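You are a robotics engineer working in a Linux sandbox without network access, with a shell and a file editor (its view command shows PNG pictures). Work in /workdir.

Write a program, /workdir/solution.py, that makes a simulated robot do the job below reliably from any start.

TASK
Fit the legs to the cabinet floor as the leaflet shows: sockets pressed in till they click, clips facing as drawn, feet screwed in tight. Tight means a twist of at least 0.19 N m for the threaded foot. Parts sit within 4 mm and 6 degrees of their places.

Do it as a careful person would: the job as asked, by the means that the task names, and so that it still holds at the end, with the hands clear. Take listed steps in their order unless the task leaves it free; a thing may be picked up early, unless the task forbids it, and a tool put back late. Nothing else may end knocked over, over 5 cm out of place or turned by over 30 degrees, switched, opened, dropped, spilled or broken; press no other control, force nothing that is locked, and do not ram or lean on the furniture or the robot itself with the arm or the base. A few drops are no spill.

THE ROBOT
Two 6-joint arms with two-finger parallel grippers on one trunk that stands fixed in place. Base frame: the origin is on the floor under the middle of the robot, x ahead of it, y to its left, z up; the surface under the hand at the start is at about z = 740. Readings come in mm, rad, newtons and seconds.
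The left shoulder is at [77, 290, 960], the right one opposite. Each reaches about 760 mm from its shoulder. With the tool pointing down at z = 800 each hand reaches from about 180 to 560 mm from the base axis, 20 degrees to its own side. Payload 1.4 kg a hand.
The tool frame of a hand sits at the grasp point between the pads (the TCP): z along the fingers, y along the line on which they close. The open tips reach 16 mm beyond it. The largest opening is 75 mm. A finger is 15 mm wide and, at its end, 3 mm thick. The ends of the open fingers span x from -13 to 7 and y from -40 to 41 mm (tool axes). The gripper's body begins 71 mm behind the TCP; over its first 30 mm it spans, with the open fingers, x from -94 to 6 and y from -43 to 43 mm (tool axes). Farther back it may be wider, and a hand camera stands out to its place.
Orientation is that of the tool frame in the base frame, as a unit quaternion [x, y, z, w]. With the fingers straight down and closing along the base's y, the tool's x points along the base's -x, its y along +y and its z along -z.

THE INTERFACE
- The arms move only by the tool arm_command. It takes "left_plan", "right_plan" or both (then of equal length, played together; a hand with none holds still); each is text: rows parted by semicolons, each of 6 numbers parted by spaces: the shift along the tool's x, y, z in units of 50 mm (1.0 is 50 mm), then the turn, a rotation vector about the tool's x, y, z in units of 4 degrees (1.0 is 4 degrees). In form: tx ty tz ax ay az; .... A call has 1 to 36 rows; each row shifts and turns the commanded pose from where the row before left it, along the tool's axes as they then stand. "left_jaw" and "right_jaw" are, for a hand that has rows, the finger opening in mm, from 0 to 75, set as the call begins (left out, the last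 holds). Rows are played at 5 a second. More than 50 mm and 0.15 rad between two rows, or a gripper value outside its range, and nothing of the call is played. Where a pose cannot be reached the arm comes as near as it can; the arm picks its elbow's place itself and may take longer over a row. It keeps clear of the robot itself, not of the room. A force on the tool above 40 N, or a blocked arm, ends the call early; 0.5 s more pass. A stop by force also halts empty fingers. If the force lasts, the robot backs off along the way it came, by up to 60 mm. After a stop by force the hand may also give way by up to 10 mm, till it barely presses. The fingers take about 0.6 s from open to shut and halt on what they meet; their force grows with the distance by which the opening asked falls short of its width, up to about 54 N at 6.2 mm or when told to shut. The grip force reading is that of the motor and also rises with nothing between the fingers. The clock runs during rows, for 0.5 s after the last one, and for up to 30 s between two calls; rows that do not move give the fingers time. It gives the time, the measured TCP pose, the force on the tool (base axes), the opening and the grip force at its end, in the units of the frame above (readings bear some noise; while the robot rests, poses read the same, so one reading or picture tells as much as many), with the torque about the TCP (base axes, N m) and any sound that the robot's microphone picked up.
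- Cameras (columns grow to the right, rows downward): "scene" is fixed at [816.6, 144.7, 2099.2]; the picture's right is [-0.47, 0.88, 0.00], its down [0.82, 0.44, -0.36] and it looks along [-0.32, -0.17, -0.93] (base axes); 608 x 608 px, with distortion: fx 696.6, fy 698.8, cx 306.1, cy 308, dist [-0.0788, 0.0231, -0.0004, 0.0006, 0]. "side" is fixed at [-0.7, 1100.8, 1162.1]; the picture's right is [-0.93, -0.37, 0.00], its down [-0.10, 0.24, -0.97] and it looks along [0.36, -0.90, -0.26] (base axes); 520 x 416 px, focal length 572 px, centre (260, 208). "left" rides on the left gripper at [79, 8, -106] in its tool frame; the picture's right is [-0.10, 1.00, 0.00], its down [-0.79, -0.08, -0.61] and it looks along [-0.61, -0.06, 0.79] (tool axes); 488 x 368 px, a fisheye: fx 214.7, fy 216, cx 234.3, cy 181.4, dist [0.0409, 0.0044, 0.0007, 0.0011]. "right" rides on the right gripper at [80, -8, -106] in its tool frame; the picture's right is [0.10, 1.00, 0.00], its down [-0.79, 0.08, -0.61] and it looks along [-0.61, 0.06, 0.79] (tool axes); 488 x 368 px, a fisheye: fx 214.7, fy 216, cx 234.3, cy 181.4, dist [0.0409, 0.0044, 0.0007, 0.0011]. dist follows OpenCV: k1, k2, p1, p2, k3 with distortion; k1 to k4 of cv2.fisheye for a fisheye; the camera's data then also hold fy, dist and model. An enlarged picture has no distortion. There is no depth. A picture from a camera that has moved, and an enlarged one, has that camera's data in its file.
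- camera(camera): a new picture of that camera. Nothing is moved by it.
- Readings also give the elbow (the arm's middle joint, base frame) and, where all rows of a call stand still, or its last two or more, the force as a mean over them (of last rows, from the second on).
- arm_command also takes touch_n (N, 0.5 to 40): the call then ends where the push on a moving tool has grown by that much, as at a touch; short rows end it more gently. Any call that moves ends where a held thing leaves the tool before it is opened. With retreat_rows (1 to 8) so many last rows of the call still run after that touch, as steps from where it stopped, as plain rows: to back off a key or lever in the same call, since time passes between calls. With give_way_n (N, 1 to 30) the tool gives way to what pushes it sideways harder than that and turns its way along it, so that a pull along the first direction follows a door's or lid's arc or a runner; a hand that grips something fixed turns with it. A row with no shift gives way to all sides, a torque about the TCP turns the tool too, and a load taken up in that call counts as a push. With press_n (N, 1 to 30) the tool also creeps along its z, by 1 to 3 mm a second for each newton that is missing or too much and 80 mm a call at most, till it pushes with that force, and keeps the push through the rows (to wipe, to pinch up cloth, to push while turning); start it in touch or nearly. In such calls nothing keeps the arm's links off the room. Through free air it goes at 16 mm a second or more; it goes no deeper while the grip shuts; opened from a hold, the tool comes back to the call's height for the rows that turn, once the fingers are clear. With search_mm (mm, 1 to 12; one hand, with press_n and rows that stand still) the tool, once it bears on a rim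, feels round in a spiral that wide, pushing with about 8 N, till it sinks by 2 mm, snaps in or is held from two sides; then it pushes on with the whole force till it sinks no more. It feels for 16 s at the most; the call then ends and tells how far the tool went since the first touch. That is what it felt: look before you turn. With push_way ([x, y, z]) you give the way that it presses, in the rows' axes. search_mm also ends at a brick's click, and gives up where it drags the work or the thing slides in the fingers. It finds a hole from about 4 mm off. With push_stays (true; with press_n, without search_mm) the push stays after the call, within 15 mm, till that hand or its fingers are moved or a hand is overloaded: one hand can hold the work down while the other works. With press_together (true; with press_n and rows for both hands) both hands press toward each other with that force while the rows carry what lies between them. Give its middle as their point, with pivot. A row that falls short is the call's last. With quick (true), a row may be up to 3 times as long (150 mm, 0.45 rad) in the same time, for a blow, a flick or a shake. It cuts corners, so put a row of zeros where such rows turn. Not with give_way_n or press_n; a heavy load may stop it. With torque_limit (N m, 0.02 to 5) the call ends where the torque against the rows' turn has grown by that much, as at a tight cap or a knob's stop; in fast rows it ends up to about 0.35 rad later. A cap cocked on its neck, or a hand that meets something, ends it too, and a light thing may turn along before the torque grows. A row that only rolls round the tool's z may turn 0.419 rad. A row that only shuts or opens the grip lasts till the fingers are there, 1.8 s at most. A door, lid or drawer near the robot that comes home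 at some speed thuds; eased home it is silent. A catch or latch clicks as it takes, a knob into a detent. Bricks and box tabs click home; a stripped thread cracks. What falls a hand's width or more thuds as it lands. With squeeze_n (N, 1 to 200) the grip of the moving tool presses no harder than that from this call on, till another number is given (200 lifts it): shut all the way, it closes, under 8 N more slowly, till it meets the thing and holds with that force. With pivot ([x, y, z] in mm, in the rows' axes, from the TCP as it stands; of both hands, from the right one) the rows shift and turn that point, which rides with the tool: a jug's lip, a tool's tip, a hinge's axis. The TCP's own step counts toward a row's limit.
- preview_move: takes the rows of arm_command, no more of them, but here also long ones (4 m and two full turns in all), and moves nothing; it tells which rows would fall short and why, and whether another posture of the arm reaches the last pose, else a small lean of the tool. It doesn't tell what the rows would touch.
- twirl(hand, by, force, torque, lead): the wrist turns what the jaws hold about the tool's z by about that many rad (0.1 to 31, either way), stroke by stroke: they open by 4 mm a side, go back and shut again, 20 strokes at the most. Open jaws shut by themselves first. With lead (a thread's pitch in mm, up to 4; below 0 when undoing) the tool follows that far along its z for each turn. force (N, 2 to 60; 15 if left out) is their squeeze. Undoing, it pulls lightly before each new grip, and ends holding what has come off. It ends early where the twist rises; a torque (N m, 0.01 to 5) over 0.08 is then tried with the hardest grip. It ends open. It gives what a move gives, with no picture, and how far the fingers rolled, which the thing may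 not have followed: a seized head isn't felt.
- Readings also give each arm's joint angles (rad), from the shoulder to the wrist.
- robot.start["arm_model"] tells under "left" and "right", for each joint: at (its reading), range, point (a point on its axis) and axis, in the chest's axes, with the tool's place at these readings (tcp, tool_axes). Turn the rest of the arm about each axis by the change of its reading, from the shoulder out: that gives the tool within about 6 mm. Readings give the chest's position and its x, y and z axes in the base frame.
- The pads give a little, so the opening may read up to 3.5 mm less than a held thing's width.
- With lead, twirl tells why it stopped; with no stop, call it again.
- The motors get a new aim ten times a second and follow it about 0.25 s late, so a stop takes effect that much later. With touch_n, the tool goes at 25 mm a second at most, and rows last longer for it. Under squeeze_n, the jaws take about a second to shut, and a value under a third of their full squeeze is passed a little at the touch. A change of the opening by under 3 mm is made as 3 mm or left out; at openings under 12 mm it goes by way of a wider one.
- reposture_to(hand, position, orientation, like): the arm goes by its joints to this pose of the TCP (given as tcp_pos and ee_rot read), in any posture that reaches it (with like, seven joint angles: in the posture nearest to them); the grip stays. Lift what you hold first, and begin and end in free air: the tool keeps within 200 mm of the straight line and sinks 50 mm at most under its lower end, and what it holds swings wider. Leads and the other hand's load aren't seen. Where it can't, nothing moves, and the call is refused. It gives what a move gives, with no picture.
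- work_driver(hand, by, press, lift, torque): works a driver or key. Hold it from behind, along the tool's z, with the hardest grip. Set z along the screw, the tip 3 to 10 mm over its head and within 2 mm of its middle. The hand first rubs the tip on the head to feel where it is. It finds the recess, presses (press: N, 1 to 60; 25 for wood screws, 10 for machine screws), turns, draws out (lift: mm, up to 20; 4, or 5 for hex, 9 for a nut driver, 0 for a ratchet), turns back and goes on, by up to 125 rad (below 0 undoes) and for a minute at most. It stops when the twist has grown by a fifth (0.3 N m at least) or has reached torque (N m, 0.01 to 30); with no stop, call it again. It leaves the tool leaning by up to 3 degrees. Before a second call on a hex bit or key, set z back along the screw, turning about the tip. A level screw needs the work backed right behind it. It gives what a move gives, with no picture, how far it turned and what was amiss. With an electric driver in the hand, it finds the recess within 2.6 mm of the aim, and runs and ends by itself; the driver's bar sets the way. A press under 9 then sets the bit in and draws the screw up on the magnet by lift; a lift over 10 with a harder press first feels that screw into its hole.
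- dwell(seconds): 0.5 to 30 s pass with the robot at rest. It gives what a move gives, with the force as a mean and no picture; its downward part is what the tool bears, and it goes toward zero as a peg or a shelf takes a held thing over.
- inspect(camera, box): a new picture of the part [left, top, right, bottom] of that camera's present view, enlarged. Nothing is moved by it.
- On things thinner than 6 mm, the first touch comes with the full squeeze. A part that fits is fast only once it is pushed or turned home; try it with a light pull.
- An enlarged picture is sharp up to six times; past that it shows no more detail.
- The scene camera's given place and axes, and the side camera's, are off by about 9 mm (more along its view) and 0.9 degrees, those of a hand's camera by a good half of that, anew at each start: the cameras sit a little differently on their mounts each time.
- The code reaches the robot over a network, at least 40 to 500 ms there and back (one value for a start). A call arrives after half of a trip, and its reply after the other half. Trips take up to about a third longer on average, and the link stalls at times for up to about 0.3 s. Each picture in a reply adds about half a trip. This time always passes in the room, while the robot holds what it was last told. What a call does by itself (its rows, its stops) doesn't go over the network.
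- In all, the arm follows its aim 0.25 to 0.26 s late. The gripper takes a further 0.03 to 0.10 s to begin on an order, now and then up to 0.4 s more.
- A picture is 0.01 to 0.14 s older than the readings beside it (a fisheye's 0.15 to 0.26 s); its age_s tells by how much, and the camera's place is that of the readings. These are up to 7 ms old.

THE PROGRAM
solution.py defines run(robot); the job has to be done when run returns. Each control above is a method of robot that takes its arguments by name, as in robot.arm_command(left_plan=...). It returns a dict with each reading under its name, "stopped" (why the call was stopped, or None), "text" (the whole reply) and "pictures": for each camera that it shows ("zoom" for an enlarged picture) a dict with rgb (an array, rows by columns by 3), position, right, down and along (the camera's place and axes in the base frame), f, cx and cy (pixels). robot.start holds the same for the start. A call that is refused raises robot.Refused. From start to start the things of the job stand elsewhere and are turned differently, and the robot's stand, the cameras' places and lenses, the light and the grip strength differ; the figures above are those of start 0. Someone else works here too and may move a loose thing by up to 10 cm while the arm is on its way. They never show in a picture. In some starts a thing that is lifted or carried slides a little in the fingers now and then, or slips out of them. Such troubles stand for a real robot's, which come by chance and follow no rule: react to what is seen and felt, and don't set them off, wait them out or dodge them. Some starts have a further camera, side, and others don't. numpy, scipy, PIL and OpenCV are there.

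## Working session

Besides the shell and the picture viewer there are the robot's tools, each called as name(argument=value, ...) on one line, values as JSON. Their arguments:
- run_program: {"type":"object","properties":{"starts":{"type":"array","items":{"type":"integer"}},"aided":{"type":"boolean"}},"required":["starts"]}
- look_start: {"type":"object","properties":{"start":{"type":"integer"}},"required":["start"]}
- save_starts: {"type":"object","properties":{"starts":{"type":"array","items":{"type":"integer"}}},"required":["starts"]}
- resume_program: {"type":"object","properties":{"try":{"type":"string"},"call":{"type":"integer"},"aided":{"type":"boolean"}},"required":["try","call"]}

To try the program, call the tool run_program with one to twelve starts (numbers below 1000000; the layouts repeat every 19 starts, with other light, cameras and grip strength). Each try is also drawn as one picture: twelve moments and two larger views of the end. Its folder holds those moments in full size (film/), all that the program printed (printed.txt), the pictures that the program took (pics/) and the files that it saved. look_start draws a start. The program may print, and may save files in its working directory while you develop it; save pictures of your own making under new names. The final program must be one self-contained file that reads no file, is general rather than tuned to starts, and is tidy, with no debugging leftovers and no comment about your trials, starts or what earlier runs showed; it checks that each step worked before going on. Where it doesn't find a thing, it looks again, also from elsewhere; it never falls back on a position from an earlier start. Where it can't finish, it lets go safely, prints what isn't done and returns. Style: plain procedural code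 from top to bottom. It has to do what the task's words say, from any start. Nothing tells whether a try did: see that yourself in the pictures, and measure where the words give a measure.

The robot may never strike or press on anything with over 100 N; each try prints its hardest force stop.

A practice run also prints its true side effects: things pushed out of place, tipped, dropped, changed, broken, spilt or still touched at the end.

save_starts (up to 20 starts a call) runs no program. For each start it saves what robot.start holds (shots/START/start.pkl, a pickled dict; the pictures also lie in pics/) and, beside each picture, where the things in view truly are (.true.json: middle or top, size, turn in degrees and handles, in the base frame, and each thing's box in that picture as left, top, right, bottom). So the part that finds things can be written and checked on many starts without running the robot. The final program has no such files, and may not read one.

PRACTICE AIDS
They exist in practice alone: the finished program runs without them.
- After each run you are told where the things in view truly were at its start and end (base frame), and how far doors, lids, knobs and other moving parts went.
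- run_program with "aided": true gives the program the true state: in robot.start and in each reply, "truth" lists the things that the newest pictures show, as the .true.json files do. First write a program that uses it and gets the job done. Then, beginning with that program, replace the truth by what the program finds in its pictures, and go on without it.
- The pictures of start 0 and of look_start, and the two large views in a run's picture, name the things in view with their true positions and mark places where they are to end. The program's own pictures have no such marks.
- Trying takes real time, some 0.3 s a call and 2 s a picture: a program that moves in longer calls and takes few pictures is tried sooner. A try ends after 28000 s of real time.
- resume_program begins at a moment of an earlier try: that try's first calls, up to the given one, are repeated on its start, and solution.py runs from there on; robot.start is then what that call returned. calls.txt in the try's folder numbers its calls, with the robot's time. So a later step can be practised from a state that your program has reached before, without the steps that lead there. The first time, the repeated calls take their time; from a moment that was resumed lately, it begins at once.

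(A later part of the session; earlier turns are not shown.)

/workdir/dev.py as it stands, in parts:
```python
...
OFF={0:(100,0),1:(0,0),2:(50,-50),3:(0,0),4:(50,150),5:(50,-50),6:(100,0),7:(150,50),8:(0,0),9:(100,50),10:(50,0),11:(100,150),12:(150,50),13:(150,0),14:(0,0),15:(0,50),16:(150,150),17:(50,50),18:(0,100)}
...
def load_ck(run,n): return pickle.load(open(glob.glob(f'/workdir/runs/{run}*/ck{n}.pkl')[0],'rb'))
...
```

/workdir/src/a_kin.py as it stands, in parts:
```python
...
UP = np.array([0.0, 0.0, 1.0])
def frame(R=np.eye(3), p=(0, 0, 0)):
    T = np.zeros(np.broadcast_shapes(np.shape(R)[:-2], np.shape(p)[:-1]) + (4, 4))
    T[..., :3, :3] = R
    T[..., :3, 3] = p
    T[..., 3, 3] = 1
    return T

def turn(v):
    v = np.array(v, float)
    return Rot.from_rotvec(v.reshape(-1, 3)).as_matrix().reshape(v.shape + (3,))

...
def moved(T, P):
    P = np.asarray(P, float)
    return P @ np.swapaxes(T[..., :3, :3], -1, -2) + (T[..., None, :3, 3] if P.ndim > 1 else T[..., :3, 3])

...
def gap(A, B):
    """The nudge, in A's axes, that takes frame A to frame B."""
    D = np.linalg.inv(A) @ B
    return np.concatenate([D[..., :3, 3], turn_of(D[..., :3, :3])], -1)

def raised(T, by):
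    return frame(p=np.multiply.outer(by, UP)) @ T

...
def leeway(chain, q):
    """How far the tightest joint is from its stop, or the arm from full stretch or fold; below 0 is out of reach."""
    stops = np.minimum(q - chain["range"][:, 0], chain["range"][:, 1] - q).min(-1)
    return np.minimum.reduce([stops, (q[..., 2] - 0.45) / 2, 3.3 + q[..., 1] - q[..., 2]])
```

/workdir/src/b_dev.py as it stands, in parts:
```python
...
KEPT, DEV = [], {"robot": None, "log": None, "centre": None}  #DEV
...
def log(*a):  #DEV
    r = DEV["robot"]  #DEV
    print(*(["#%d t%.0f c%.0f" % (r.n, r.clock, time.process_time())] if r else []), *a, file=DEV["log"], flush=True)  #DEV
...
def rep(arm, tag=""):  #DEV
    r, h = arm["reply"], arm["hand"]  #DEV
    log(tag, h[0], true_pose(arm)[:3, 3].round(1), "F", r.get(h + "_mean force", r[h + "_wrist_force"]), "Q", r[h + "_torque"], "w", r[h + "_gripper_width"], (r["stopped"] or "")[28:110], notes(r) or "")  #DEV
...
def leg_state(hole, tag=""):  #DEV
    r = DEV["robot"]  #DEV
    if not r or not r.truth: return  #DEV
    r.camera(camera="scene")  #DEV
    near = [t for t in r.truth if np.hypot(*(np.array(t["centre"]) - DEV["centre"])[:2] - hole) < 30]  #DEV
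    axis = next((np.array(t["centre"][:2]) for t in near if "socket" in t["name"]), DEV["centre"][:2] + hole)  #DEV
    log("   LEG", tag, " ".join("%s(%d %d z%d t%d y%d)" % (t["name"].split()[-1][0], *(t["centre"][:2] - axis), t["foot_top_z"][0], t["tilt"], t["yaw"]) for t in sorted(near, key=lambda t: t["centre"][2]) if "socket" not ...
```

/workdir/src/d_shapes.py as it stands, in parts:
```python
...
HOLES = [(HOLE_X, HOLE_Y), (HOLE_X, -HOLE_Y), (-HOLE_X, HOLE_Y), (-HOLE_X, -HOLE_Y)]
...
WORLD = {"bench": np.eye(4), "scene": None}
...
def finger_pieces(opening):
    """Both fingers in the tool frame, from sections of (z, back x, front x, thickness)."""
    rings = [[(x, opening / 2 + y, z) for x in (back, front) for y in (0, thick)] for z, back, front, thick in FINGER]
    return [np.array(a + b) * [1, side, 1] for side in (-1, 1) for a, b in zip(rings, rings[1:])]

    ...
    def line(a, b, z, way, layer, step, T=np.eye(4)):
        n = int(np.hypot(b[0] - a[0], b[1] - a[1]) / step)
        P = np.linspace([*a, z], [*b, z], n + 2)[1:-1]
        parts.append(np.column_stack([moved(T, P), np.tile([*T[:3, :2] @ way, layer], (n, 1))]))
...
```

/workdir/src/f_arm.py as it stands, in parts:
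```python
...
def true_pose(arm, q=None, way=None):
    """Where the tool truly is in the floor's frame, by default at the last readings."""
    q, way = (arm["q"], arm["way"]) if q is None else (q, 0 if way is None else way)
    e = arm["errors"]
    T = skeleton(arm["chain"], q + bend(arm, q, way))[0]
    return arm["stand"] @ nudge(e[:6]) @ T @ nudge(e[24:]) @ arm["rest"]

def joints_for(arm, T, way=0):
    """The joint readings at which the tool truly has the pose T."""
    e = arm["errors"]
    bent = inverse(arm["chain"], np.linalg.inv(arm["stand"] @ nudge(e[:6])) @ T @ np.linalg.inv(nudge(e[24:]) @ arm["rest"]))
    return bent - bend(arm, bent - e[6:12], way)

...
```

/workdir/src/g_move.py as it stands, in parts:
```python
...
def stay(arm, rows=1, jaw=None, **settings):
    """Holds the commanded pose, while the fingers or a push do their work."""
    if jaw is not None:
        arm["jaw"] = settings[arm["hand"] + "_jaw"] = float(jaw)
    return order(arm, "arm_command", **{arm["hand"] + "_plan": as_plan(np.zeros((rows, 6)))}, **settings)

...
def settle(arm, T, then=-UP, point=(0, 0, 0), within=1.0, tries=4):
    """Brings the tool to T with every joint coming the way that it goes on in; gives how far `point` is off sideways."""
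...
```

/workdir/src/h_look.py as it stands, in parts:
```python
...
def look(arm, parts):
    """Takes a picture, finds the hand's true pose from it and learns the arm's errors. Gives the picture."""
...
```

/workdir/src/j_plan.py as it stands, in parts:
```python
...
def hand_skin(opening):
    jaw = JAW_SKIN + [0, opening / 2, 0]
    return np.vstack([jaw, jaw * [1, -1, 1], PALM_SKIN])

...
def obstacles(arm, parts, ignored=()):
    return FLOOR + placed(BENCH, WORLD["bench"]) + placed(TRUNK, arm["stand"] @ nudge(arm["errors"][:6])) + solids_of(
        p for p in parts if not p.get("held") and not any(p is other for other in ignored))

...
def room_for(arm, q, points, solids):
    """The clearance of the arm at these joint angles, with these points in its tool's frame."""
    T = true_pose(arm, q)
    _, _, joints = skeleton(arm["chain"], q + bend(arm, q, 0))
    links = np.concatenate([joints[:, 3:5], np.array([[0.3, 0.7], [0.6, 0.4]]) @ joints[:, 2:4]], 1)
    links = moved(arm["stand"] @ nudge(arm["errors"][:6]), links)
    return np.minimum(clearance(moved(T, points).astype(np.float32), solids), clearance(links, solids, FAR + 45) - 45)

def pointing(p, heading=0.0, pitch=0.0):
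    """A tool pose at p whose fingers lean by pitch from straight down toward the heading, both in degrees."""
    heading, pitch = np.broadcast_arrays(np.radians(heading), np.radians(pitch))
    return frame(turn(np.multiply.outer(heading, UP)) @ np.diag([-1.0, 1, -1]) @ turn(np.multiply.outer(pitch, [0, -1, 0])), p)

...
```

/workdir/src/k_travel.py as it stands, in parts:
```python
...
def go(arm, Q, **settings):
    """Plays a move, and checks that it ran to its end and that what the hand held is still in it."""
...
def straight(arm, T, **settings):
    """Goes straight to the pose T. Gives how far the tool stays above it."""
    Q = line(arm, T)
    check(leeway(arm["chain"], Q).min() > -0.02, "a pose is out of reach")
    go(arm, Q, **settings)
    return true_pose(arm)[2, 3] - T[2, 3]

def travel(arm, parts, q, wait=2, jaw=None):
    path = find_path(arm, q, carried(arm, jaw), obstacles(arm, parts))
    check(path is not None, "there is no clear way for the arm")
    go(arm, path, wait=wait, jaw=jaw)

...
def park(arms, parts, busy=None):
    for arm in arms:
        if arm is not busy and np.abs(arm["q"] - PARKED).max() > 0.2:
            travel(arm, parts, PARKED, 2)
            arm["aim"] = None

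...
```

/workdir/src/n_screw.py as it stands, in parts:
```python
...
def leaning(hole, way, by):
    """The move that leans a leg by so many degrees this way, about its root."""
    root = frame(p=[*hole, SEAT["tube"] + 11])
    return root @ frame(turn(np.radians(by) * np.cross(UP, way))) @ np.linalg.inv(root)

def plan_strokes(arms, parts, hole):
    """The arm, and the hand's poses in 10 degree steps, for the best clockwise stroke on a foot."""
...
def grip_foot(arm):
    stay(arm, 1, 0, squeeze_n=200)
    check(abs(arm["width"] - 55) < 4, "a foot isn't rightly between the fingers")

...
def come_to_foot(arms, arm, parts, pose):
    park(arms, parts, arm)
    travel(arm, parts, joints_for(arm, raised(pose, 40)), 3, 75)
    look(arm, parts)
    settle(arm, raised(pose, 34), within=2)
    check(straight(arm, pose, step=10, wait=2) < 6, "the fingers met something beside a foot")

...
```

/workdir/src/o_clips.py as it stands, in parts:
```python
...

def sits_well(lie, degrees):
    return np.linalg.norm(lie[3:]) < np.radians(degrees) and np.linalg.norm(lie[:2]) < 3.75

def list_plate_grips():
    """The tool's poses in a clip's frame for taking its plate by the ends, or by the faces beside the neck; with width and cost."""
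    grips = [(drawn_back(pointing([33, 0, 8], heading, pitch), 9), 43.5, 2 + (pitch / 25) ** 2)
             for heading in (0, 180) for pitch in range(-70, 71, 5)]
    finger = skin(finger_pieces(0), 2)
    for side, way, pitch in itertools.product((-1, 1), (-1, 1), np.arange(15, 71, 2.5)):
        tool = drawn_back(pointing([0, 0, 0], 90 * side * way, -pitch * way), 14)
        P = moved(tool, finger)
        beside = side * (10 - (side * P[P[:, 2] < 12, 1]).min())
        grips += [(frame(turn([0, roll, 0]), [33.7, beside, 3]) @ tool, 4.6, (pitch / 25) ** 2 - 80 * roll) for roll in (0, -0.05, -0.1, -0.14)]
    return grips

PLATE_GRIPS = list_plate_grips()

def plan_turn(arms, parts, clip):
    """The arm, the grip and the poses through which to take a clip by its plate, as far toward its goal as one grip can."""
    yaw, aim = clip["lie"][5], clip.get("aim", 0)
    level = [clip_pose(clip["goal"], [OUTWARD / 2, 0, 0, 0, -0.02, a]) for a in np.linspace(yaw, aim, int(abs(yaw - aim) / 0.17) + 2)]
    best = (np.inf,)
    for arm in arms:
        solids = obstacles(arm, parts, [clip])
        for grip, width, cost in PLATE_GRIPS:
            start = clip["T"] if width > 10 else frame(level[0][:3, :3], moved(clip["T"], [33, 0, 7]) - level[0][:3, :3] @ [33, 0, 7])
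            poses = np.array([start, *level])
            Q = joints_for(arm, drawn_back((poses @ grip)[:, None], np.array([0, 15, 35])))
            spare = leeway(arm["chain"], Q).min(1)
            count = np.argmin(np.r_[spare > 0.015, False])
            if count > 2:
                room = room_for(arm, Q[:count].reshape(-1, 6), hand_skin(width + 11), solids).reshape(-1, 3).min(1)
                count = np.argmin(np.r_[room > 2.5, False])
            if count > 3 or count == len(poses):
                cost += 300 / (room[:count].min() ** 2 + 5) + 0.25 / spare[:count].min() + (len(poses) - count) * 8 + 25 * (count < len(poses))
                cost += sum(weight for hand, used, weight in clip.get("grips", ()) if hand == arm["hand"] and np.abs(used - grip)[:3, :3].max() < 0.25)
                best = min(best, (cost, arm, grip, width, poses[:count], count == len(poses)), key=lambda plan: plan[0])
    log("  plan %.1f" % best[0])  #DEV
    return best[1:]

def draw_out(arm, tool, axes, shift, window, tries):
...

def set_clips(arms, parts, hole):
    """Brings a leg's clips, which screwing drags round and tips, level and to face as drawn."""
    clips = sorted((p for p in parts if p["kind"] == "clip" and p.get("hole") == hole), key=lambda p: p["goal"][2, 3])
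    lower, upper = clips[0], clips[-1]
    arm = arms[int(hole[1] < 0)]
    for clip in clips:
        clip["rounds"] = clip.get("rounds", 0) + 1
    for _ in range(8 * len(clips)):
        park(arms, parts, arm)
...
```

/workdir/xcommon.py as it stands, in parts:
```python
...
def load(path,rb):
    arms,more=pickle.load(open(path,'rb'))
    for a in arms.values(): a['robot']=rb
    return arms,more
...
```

```bash
cd /workdir
python3 - <<'E'
s=open('/workdir/src/o_clips.py').read()
a=s.index('def sits_well');
new='''def sits_well(lie, degrees):
    return np.linalg.norm(lie[3:]) < np.radians(degrees) and np.linalg.norm(lie[:2]) < 3.2

def list_rubs():
    """The tool's poses in a clip's frame in which the shut fingertips just touch the face of its plate, and their costs."""
    side, lean, spin, y = (v.ravel() for v in np.meshgrid(
        np.radians(np.arange(-90, 91, 15)), np.arange(10, 56, 7.5), np.arange(0, 360, 20), [0, -8, 8, -15, 15]))
    tools = frame(turn(np.radians(lean)[:, None] * np.column_stack([-np.sin(side), np.cos(side), 0 * side]))) @ pointing([0, 0, 0], spin)
    fingers = np.vstack(finger_pieces(0))
    fingers = fingers[fingers[:, 2] > -20]
    first = moved(tools, fingers)[..., 0].argmin(1)
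    tools[:, :3, 3] = np.column_stack([0 * y + 36, y, 0 * y + 9]) - (tools[:, :3, :3] @ fingers[first, :, None])[..., 0]
    good = (fingers[first, 2] > 0) & (tools[:, 0, 0] < 0.35)
    return tools[good], ((lean / 25) ** 2 + (y / 5) ** 2)[good]

RUBS, RUB_COSTS = list_rubs()

def plan_rub(arms, parts, clip):
    """The arm, its pose at a clip's plate and the turns through which to rub the clip, as far toward its goal as one rub can."""
    yaw, aim = clip["lie"][5], clip.get("aim", 0)
    turns = np.linspace(yaw, aim, int(abs(yaw - aim) / 0.17) + 2)
    poses = clip["goal"] @ frame(turn(np.multiply.outer(turns, UP)))
    best = (np.inf,)
    for arm in arms:
        solids = obstacles(arm, parts, [clip])
        cost, alive = RUB_COSTS.copy(), np.arange(len(RUBS))
        for hand, used in clip.get("rubs", ()):
            cost += 1.5 * (hand == arm["hand"]) * (np.abs(RUBS - used)[:, :3, :3].max((1, 2)) < 0.4)
        spare, room = np.full((2, len(RUBS)), np.inf)
        for i, pose in enumerate(poses):
            Q = joints_for(arm, pose @ frame(p=[(-2, 0, 0), (9, 0, -6), (9, 0, 25)]) @ RUBS[alive, None])
            spare[alive] = np.minimum(spare[alive], leeway(arm["chain"], Q).min(1))
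            Q, alive = Q[spare[alive] > 0.04], alive[spare[alive] > 0.04]
            for k in range(3):
                if len(alive):
                    room[alive] = np.minimum(room[alive], room_for(arm, Q[:, k], hand_skin(0), solids))
                    Q, alive = Q[room[alive] > 3], alive[room[alive] > 3]
            if not len(alive):
                break
            total = cost[alive] + 300 / (room[alive] ** 2 + 5) + 0.25 / spare[alive] + (i < len(poses) - 1) * (12 + 4 * (len(poses) - i))
            if total.min() < best[0] and (i > 1 or i == len(poses) - 1):
                best = (total.min(), arm, RUBS[alive[total.argmin()]], poses[:i + 1])
    log("  plan %.1f" % best[0])  #DEV
    return best[1:]

def rub(arms, parts, clip, arm, tool, poses):
    """Pushes a clip's plate inward with the shut fingertips, lifts it level and draws it round by friction, and eases off."""
    at = lambda pose, out, up: pose @ frame(p=[out, 0, up]) @ tool
    over, rise = DEV.get("over", 2.0), DEV.get("rise", 1.5) + 17 * np.clip(clip["lie"][4], 0, 0.28)
    log("RUB", clip["hole"], clip["goal"][2, 3], arm["hand"], len(poses), "x", tool[:3, 0], "z", tool[:3, 2], "y %.0f" % tool[1, 3], "over %.1f rise %.1f" % (over, rise))  #DEV
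    park(arms, parts, arm)
    clip.setdefault("rubs", []).append((arm["hand"], tool))
    travel(arm, parts, joints_for(arm, at(poses[0], 9, 25)), 2, 0)
    straight(arm, at(poses[0], 11, -rise), step=12, wait=2)
    look(arm, parts)
    settle(arm, at(poses[0], 6, -rise), -poses[0][:3, 0], within=1.5, tries=3)
    go(arm, [*line(arm, at(poses[0], 1.5, -rise)), joints_for(arm, at(poses[0], -0.9 - over, 0), arm["way"])], step=1.5, wait=2)
    rep(arm, "lifted %s" % gap(poses[0], true_pose(arm) @ np.linalg.inv(tool))[:3].round(1))  #DEV
    leg_state(clip["hole"], "lifted")  #DEV
    if np.linalg.norm(gap(poses[0], poses[-1])) > 0.03:
        go(arm, joints_for(arm, at(poses[1:], -0.9 - over, 0), arm["way"]), step=5, wait=2)
        rep(arm, "drawn %s" % gap(poses[-1], true_pose(arm) @ np.linalg.inv(tool))[:3].round(1))  #DEV
        leg_state(clip["hole"], "drawn")  #DEV
    straight(arm, at(poses[-1], 4, 1), step=0.8)
    straight(arm, at(poses[-1], 9, 25), step=12)
    leg_state(clip["hole"], "left")  #DEV
    clip.update(T=poses[-1], lie=gap(clip["goal"], poses[-1]))

def rock_leg(arms, parts, hole, way):
    """Leans a leg this way by its foot and lets it right itself, which leaves its clips' rings as far this way as they go."""
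    arm, poses = plan_strokes(arms, parts, hole)
    pose = poses[np.abs(poses[:, :3, 1] @ way).argmax()]
    log("ROCK", hole, arm["hand"])  #DEV
    come_to_foot(arms, arm, parts, pose)
    grip_foot(arm)
    go(arm, joints_for(arm, np.array([leaning(hole, way, by) @ pose for by in (5, 5, 5, 1.5)])), step=4, wait=2)
    leg_state(hole, "rocked")  #DEV
    stay(arm, 2, 75)
    straight(arm, raised(true_pose(arm), 40), step=20)
    leg_state(hole, "righted")  #DEV

'''
b=s.index('def set_clips')
open('/workdir/src/o_clips.py','w').write(s[:a]+new+s[b:])
E
cat > an39.py <<'E'
from dev import *
import sys
for s,n in ((47,857),(53,1004),(58,905),(60,1098),(65,794),(69,1128),(73,1072)):
    arms,parts=load_ck('041_start%d'%s,n)[:2]
    WORLD.update(pickle.load(open('runs/041_start%d/w%d.pkl'%(s,n),'rb')))
    out=[]
    for clip in [p for p in parts if p['kind']=='clip']:
        for yaw in(0.05,-0.7,-1.6):
            if clip['hole']==HOLES[2] and yaw<-1: continue
            clip['lie']=np.array([0,0,0,0,0.24,yaw]);t=time.time();log=lambda *a:out.append(a[0][7:])
            p=plan_rub(arms,parts,clip)
            out[-1]+='%s%d'%(p[0]['hand'][0],len(p[2])) if p else '-'
        out.append('|')
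    print(s,OFF[s%19],' '.join(out),'%.1fs'%(time.time()-t),flush=True)
print(len(RUBS),[(p['hole'],p['goal'][2,3]) for p in parts if p['kind']=='clip'])
E
python3 an39.py
```

```text
  plan 3.7Traceback (most recent call last):
  File "/workdir/an39.py", line 12, in <module>
    out[-1]+='%s%d'%(p[0]['hand'][0],len(p[2])) if p else '-'
    ~~~^^^^
IndexError: list index out of range
```

```bash
cd /workdir; ls; cat dev.json; wc -l src/*.py
```

```text
an1.py
an10.py
an11.py
an12.py
an13.py
an14.py
an15.py
an16.py
an17.py
an18.py
an19.py
an2.py
an20.py
an21.py
an22.py
an23.py
an24.py
an25.py
an26.py
an27.py
an28.py
an29.py
an3.py
an30.py
an31.py
an32.py
an33.py
an34.py
an35.py
an36.py
an37.py
an38.py
an39.py
an4.py
an40.py
an41.py
an42.py
an43.py
an44.py
an5.py
an6.py
an7.py
an8.py
an9.py
build.py
cal.pkl
cl.py
ct.py
cu.py
dev.json
dev.py
ed.py
exp.py
exp_common.py
fl.py
kv.py
lg.sh
mont.py
old_locate.py
pics
runs
seg.sh
shots
so.py
solution.py
src
src_old_ctx10
src_old_ctx11
src_old_ctx2
src_old_ctx3
src_old_ctx4
src_old_ctx5
src_old_ctx6
src_old_ctx7
src_old_ctx8
src_old_ctx9
start0
sv.py
t1.py
t2.py
t3.py
t4.py
t5.py
t6.py
t7.py
tight.py
tr.py
v
x1.py
x10.py
x11.py
x12.py
x2.py
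x3.py
x4.py
x5.py
x6.py
x7.py
x8.py
x9.py
xcommon.py
xl.sh
{"until":99,"tmax":4200,"vary":0,"resume":"/workdir/runs/041_start49/ck885.pkl","start":49}
   102 src/a_kin.py
    56 src/b_cam.py
    32 src/b_dev.py
   131 src/c_fit.py
   108 src/d_shapes.py
    49 src/e_locate.py
    83 src/f_arm.py
    92 src/g_move.py
    69 src/h_look.py
   199 src/i_find.py
   202 src/j_plan.py
    54 src/k_travel.py
   109 src/l_survey.py
   213 src/m_handle.py
   119 src/n_screw.py
   180 src/o_clips.py
   106 src/y_run.py
    50 src/z_dev.py
  1954 total
run 025 (start 14): first 4 sockets OK with k_travel,l_survey,m_handle,n_screw,y_run,z_dev; dev.json {until,resume}; log in runs/*/log.txt
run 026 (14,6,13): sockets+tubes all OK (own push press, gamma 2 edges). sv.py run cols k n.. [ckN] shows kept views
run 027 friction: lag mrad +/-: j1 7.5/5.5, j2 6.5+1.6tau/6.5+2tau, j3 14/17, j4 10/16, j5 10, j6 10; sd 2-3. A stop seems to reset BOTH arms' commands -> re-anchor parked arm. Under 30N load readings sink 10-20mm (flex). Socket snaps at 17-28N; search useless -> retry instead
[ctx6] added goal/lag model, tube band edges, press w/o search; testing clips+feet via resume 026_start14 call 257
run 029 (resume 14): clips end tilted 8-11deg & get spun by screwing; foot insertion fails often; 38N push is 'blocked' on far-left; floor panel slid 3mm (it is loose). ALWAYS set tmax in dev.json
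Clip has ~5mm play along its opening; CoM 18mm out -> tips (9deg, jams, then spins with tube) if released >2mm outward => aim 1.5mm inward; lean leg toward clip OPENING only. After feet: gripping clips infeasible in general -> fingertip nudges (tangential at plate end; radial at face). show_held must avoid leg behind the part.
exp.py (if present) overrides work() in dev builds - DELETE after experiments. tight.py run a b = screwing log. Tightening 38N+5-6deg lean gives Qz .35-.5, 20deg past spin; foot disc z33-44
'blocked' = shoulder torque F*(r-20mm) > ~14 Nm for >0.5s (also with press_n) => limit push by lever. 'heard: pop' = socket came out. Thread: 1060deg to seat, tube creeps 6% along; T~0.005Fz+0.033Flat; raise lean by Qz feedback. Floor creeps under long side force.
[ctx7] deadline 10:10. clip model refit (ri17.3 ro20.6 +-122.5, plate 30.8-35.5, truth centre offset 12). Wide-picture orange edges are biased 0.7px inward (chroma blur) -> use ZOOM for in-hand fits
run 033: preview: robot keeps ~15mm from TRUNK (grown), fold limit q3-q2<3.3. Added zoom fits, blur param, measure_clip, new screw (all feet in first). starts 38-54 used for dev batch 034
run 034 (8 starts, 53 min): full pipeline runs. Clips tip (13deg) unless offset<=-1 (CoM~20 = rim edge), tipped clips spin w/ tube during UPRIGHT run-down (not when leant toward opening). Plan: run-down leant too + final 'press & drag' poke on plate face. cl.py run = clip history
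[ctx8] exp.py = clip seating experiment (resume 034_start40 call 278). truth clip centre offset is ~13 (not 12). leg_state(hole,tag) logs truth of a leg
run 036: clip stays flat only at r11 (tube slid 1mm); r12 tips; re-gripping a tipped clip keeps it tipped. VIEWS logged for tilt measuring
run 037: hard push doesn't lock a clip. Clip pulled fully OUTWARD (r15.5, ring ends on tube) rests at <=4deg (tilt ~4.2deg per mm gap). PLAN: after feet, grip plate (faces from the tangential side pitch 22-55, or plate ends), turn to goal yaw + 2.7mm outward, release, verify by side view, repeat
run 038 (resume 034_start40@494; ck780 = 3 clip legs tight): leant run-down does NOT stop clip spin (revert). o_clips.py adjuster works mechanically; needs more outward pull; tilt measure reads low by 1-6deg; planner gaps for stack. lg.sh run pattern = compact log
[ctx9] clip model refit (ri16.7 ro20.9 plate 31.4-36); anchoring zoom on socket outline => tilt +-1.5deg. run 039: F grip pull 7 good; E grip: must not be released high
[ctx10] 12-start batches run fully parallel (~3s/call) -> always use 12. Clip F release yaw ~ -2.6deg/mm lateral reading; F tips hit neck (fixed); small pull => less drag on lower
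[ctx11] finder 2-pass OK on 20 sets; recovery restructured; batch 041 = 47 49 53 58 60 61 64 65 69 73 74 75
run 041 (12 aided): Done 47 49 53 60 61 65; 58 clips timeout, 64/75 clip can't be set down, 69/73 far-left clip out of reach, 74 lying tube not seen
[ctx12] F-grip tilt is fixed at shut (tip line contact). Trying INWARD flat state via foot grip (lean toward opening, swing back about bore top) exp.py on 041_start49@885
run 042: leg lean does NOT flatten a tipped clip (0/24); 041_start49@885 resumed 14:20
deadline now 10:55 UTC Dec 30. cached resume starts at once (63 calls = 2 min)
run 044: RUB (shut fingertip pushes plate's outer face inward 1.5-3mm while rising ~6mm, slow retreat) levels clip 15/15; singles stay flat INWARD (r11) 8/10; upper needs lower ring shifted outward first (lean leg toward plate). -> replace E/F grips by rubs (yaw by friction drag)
```

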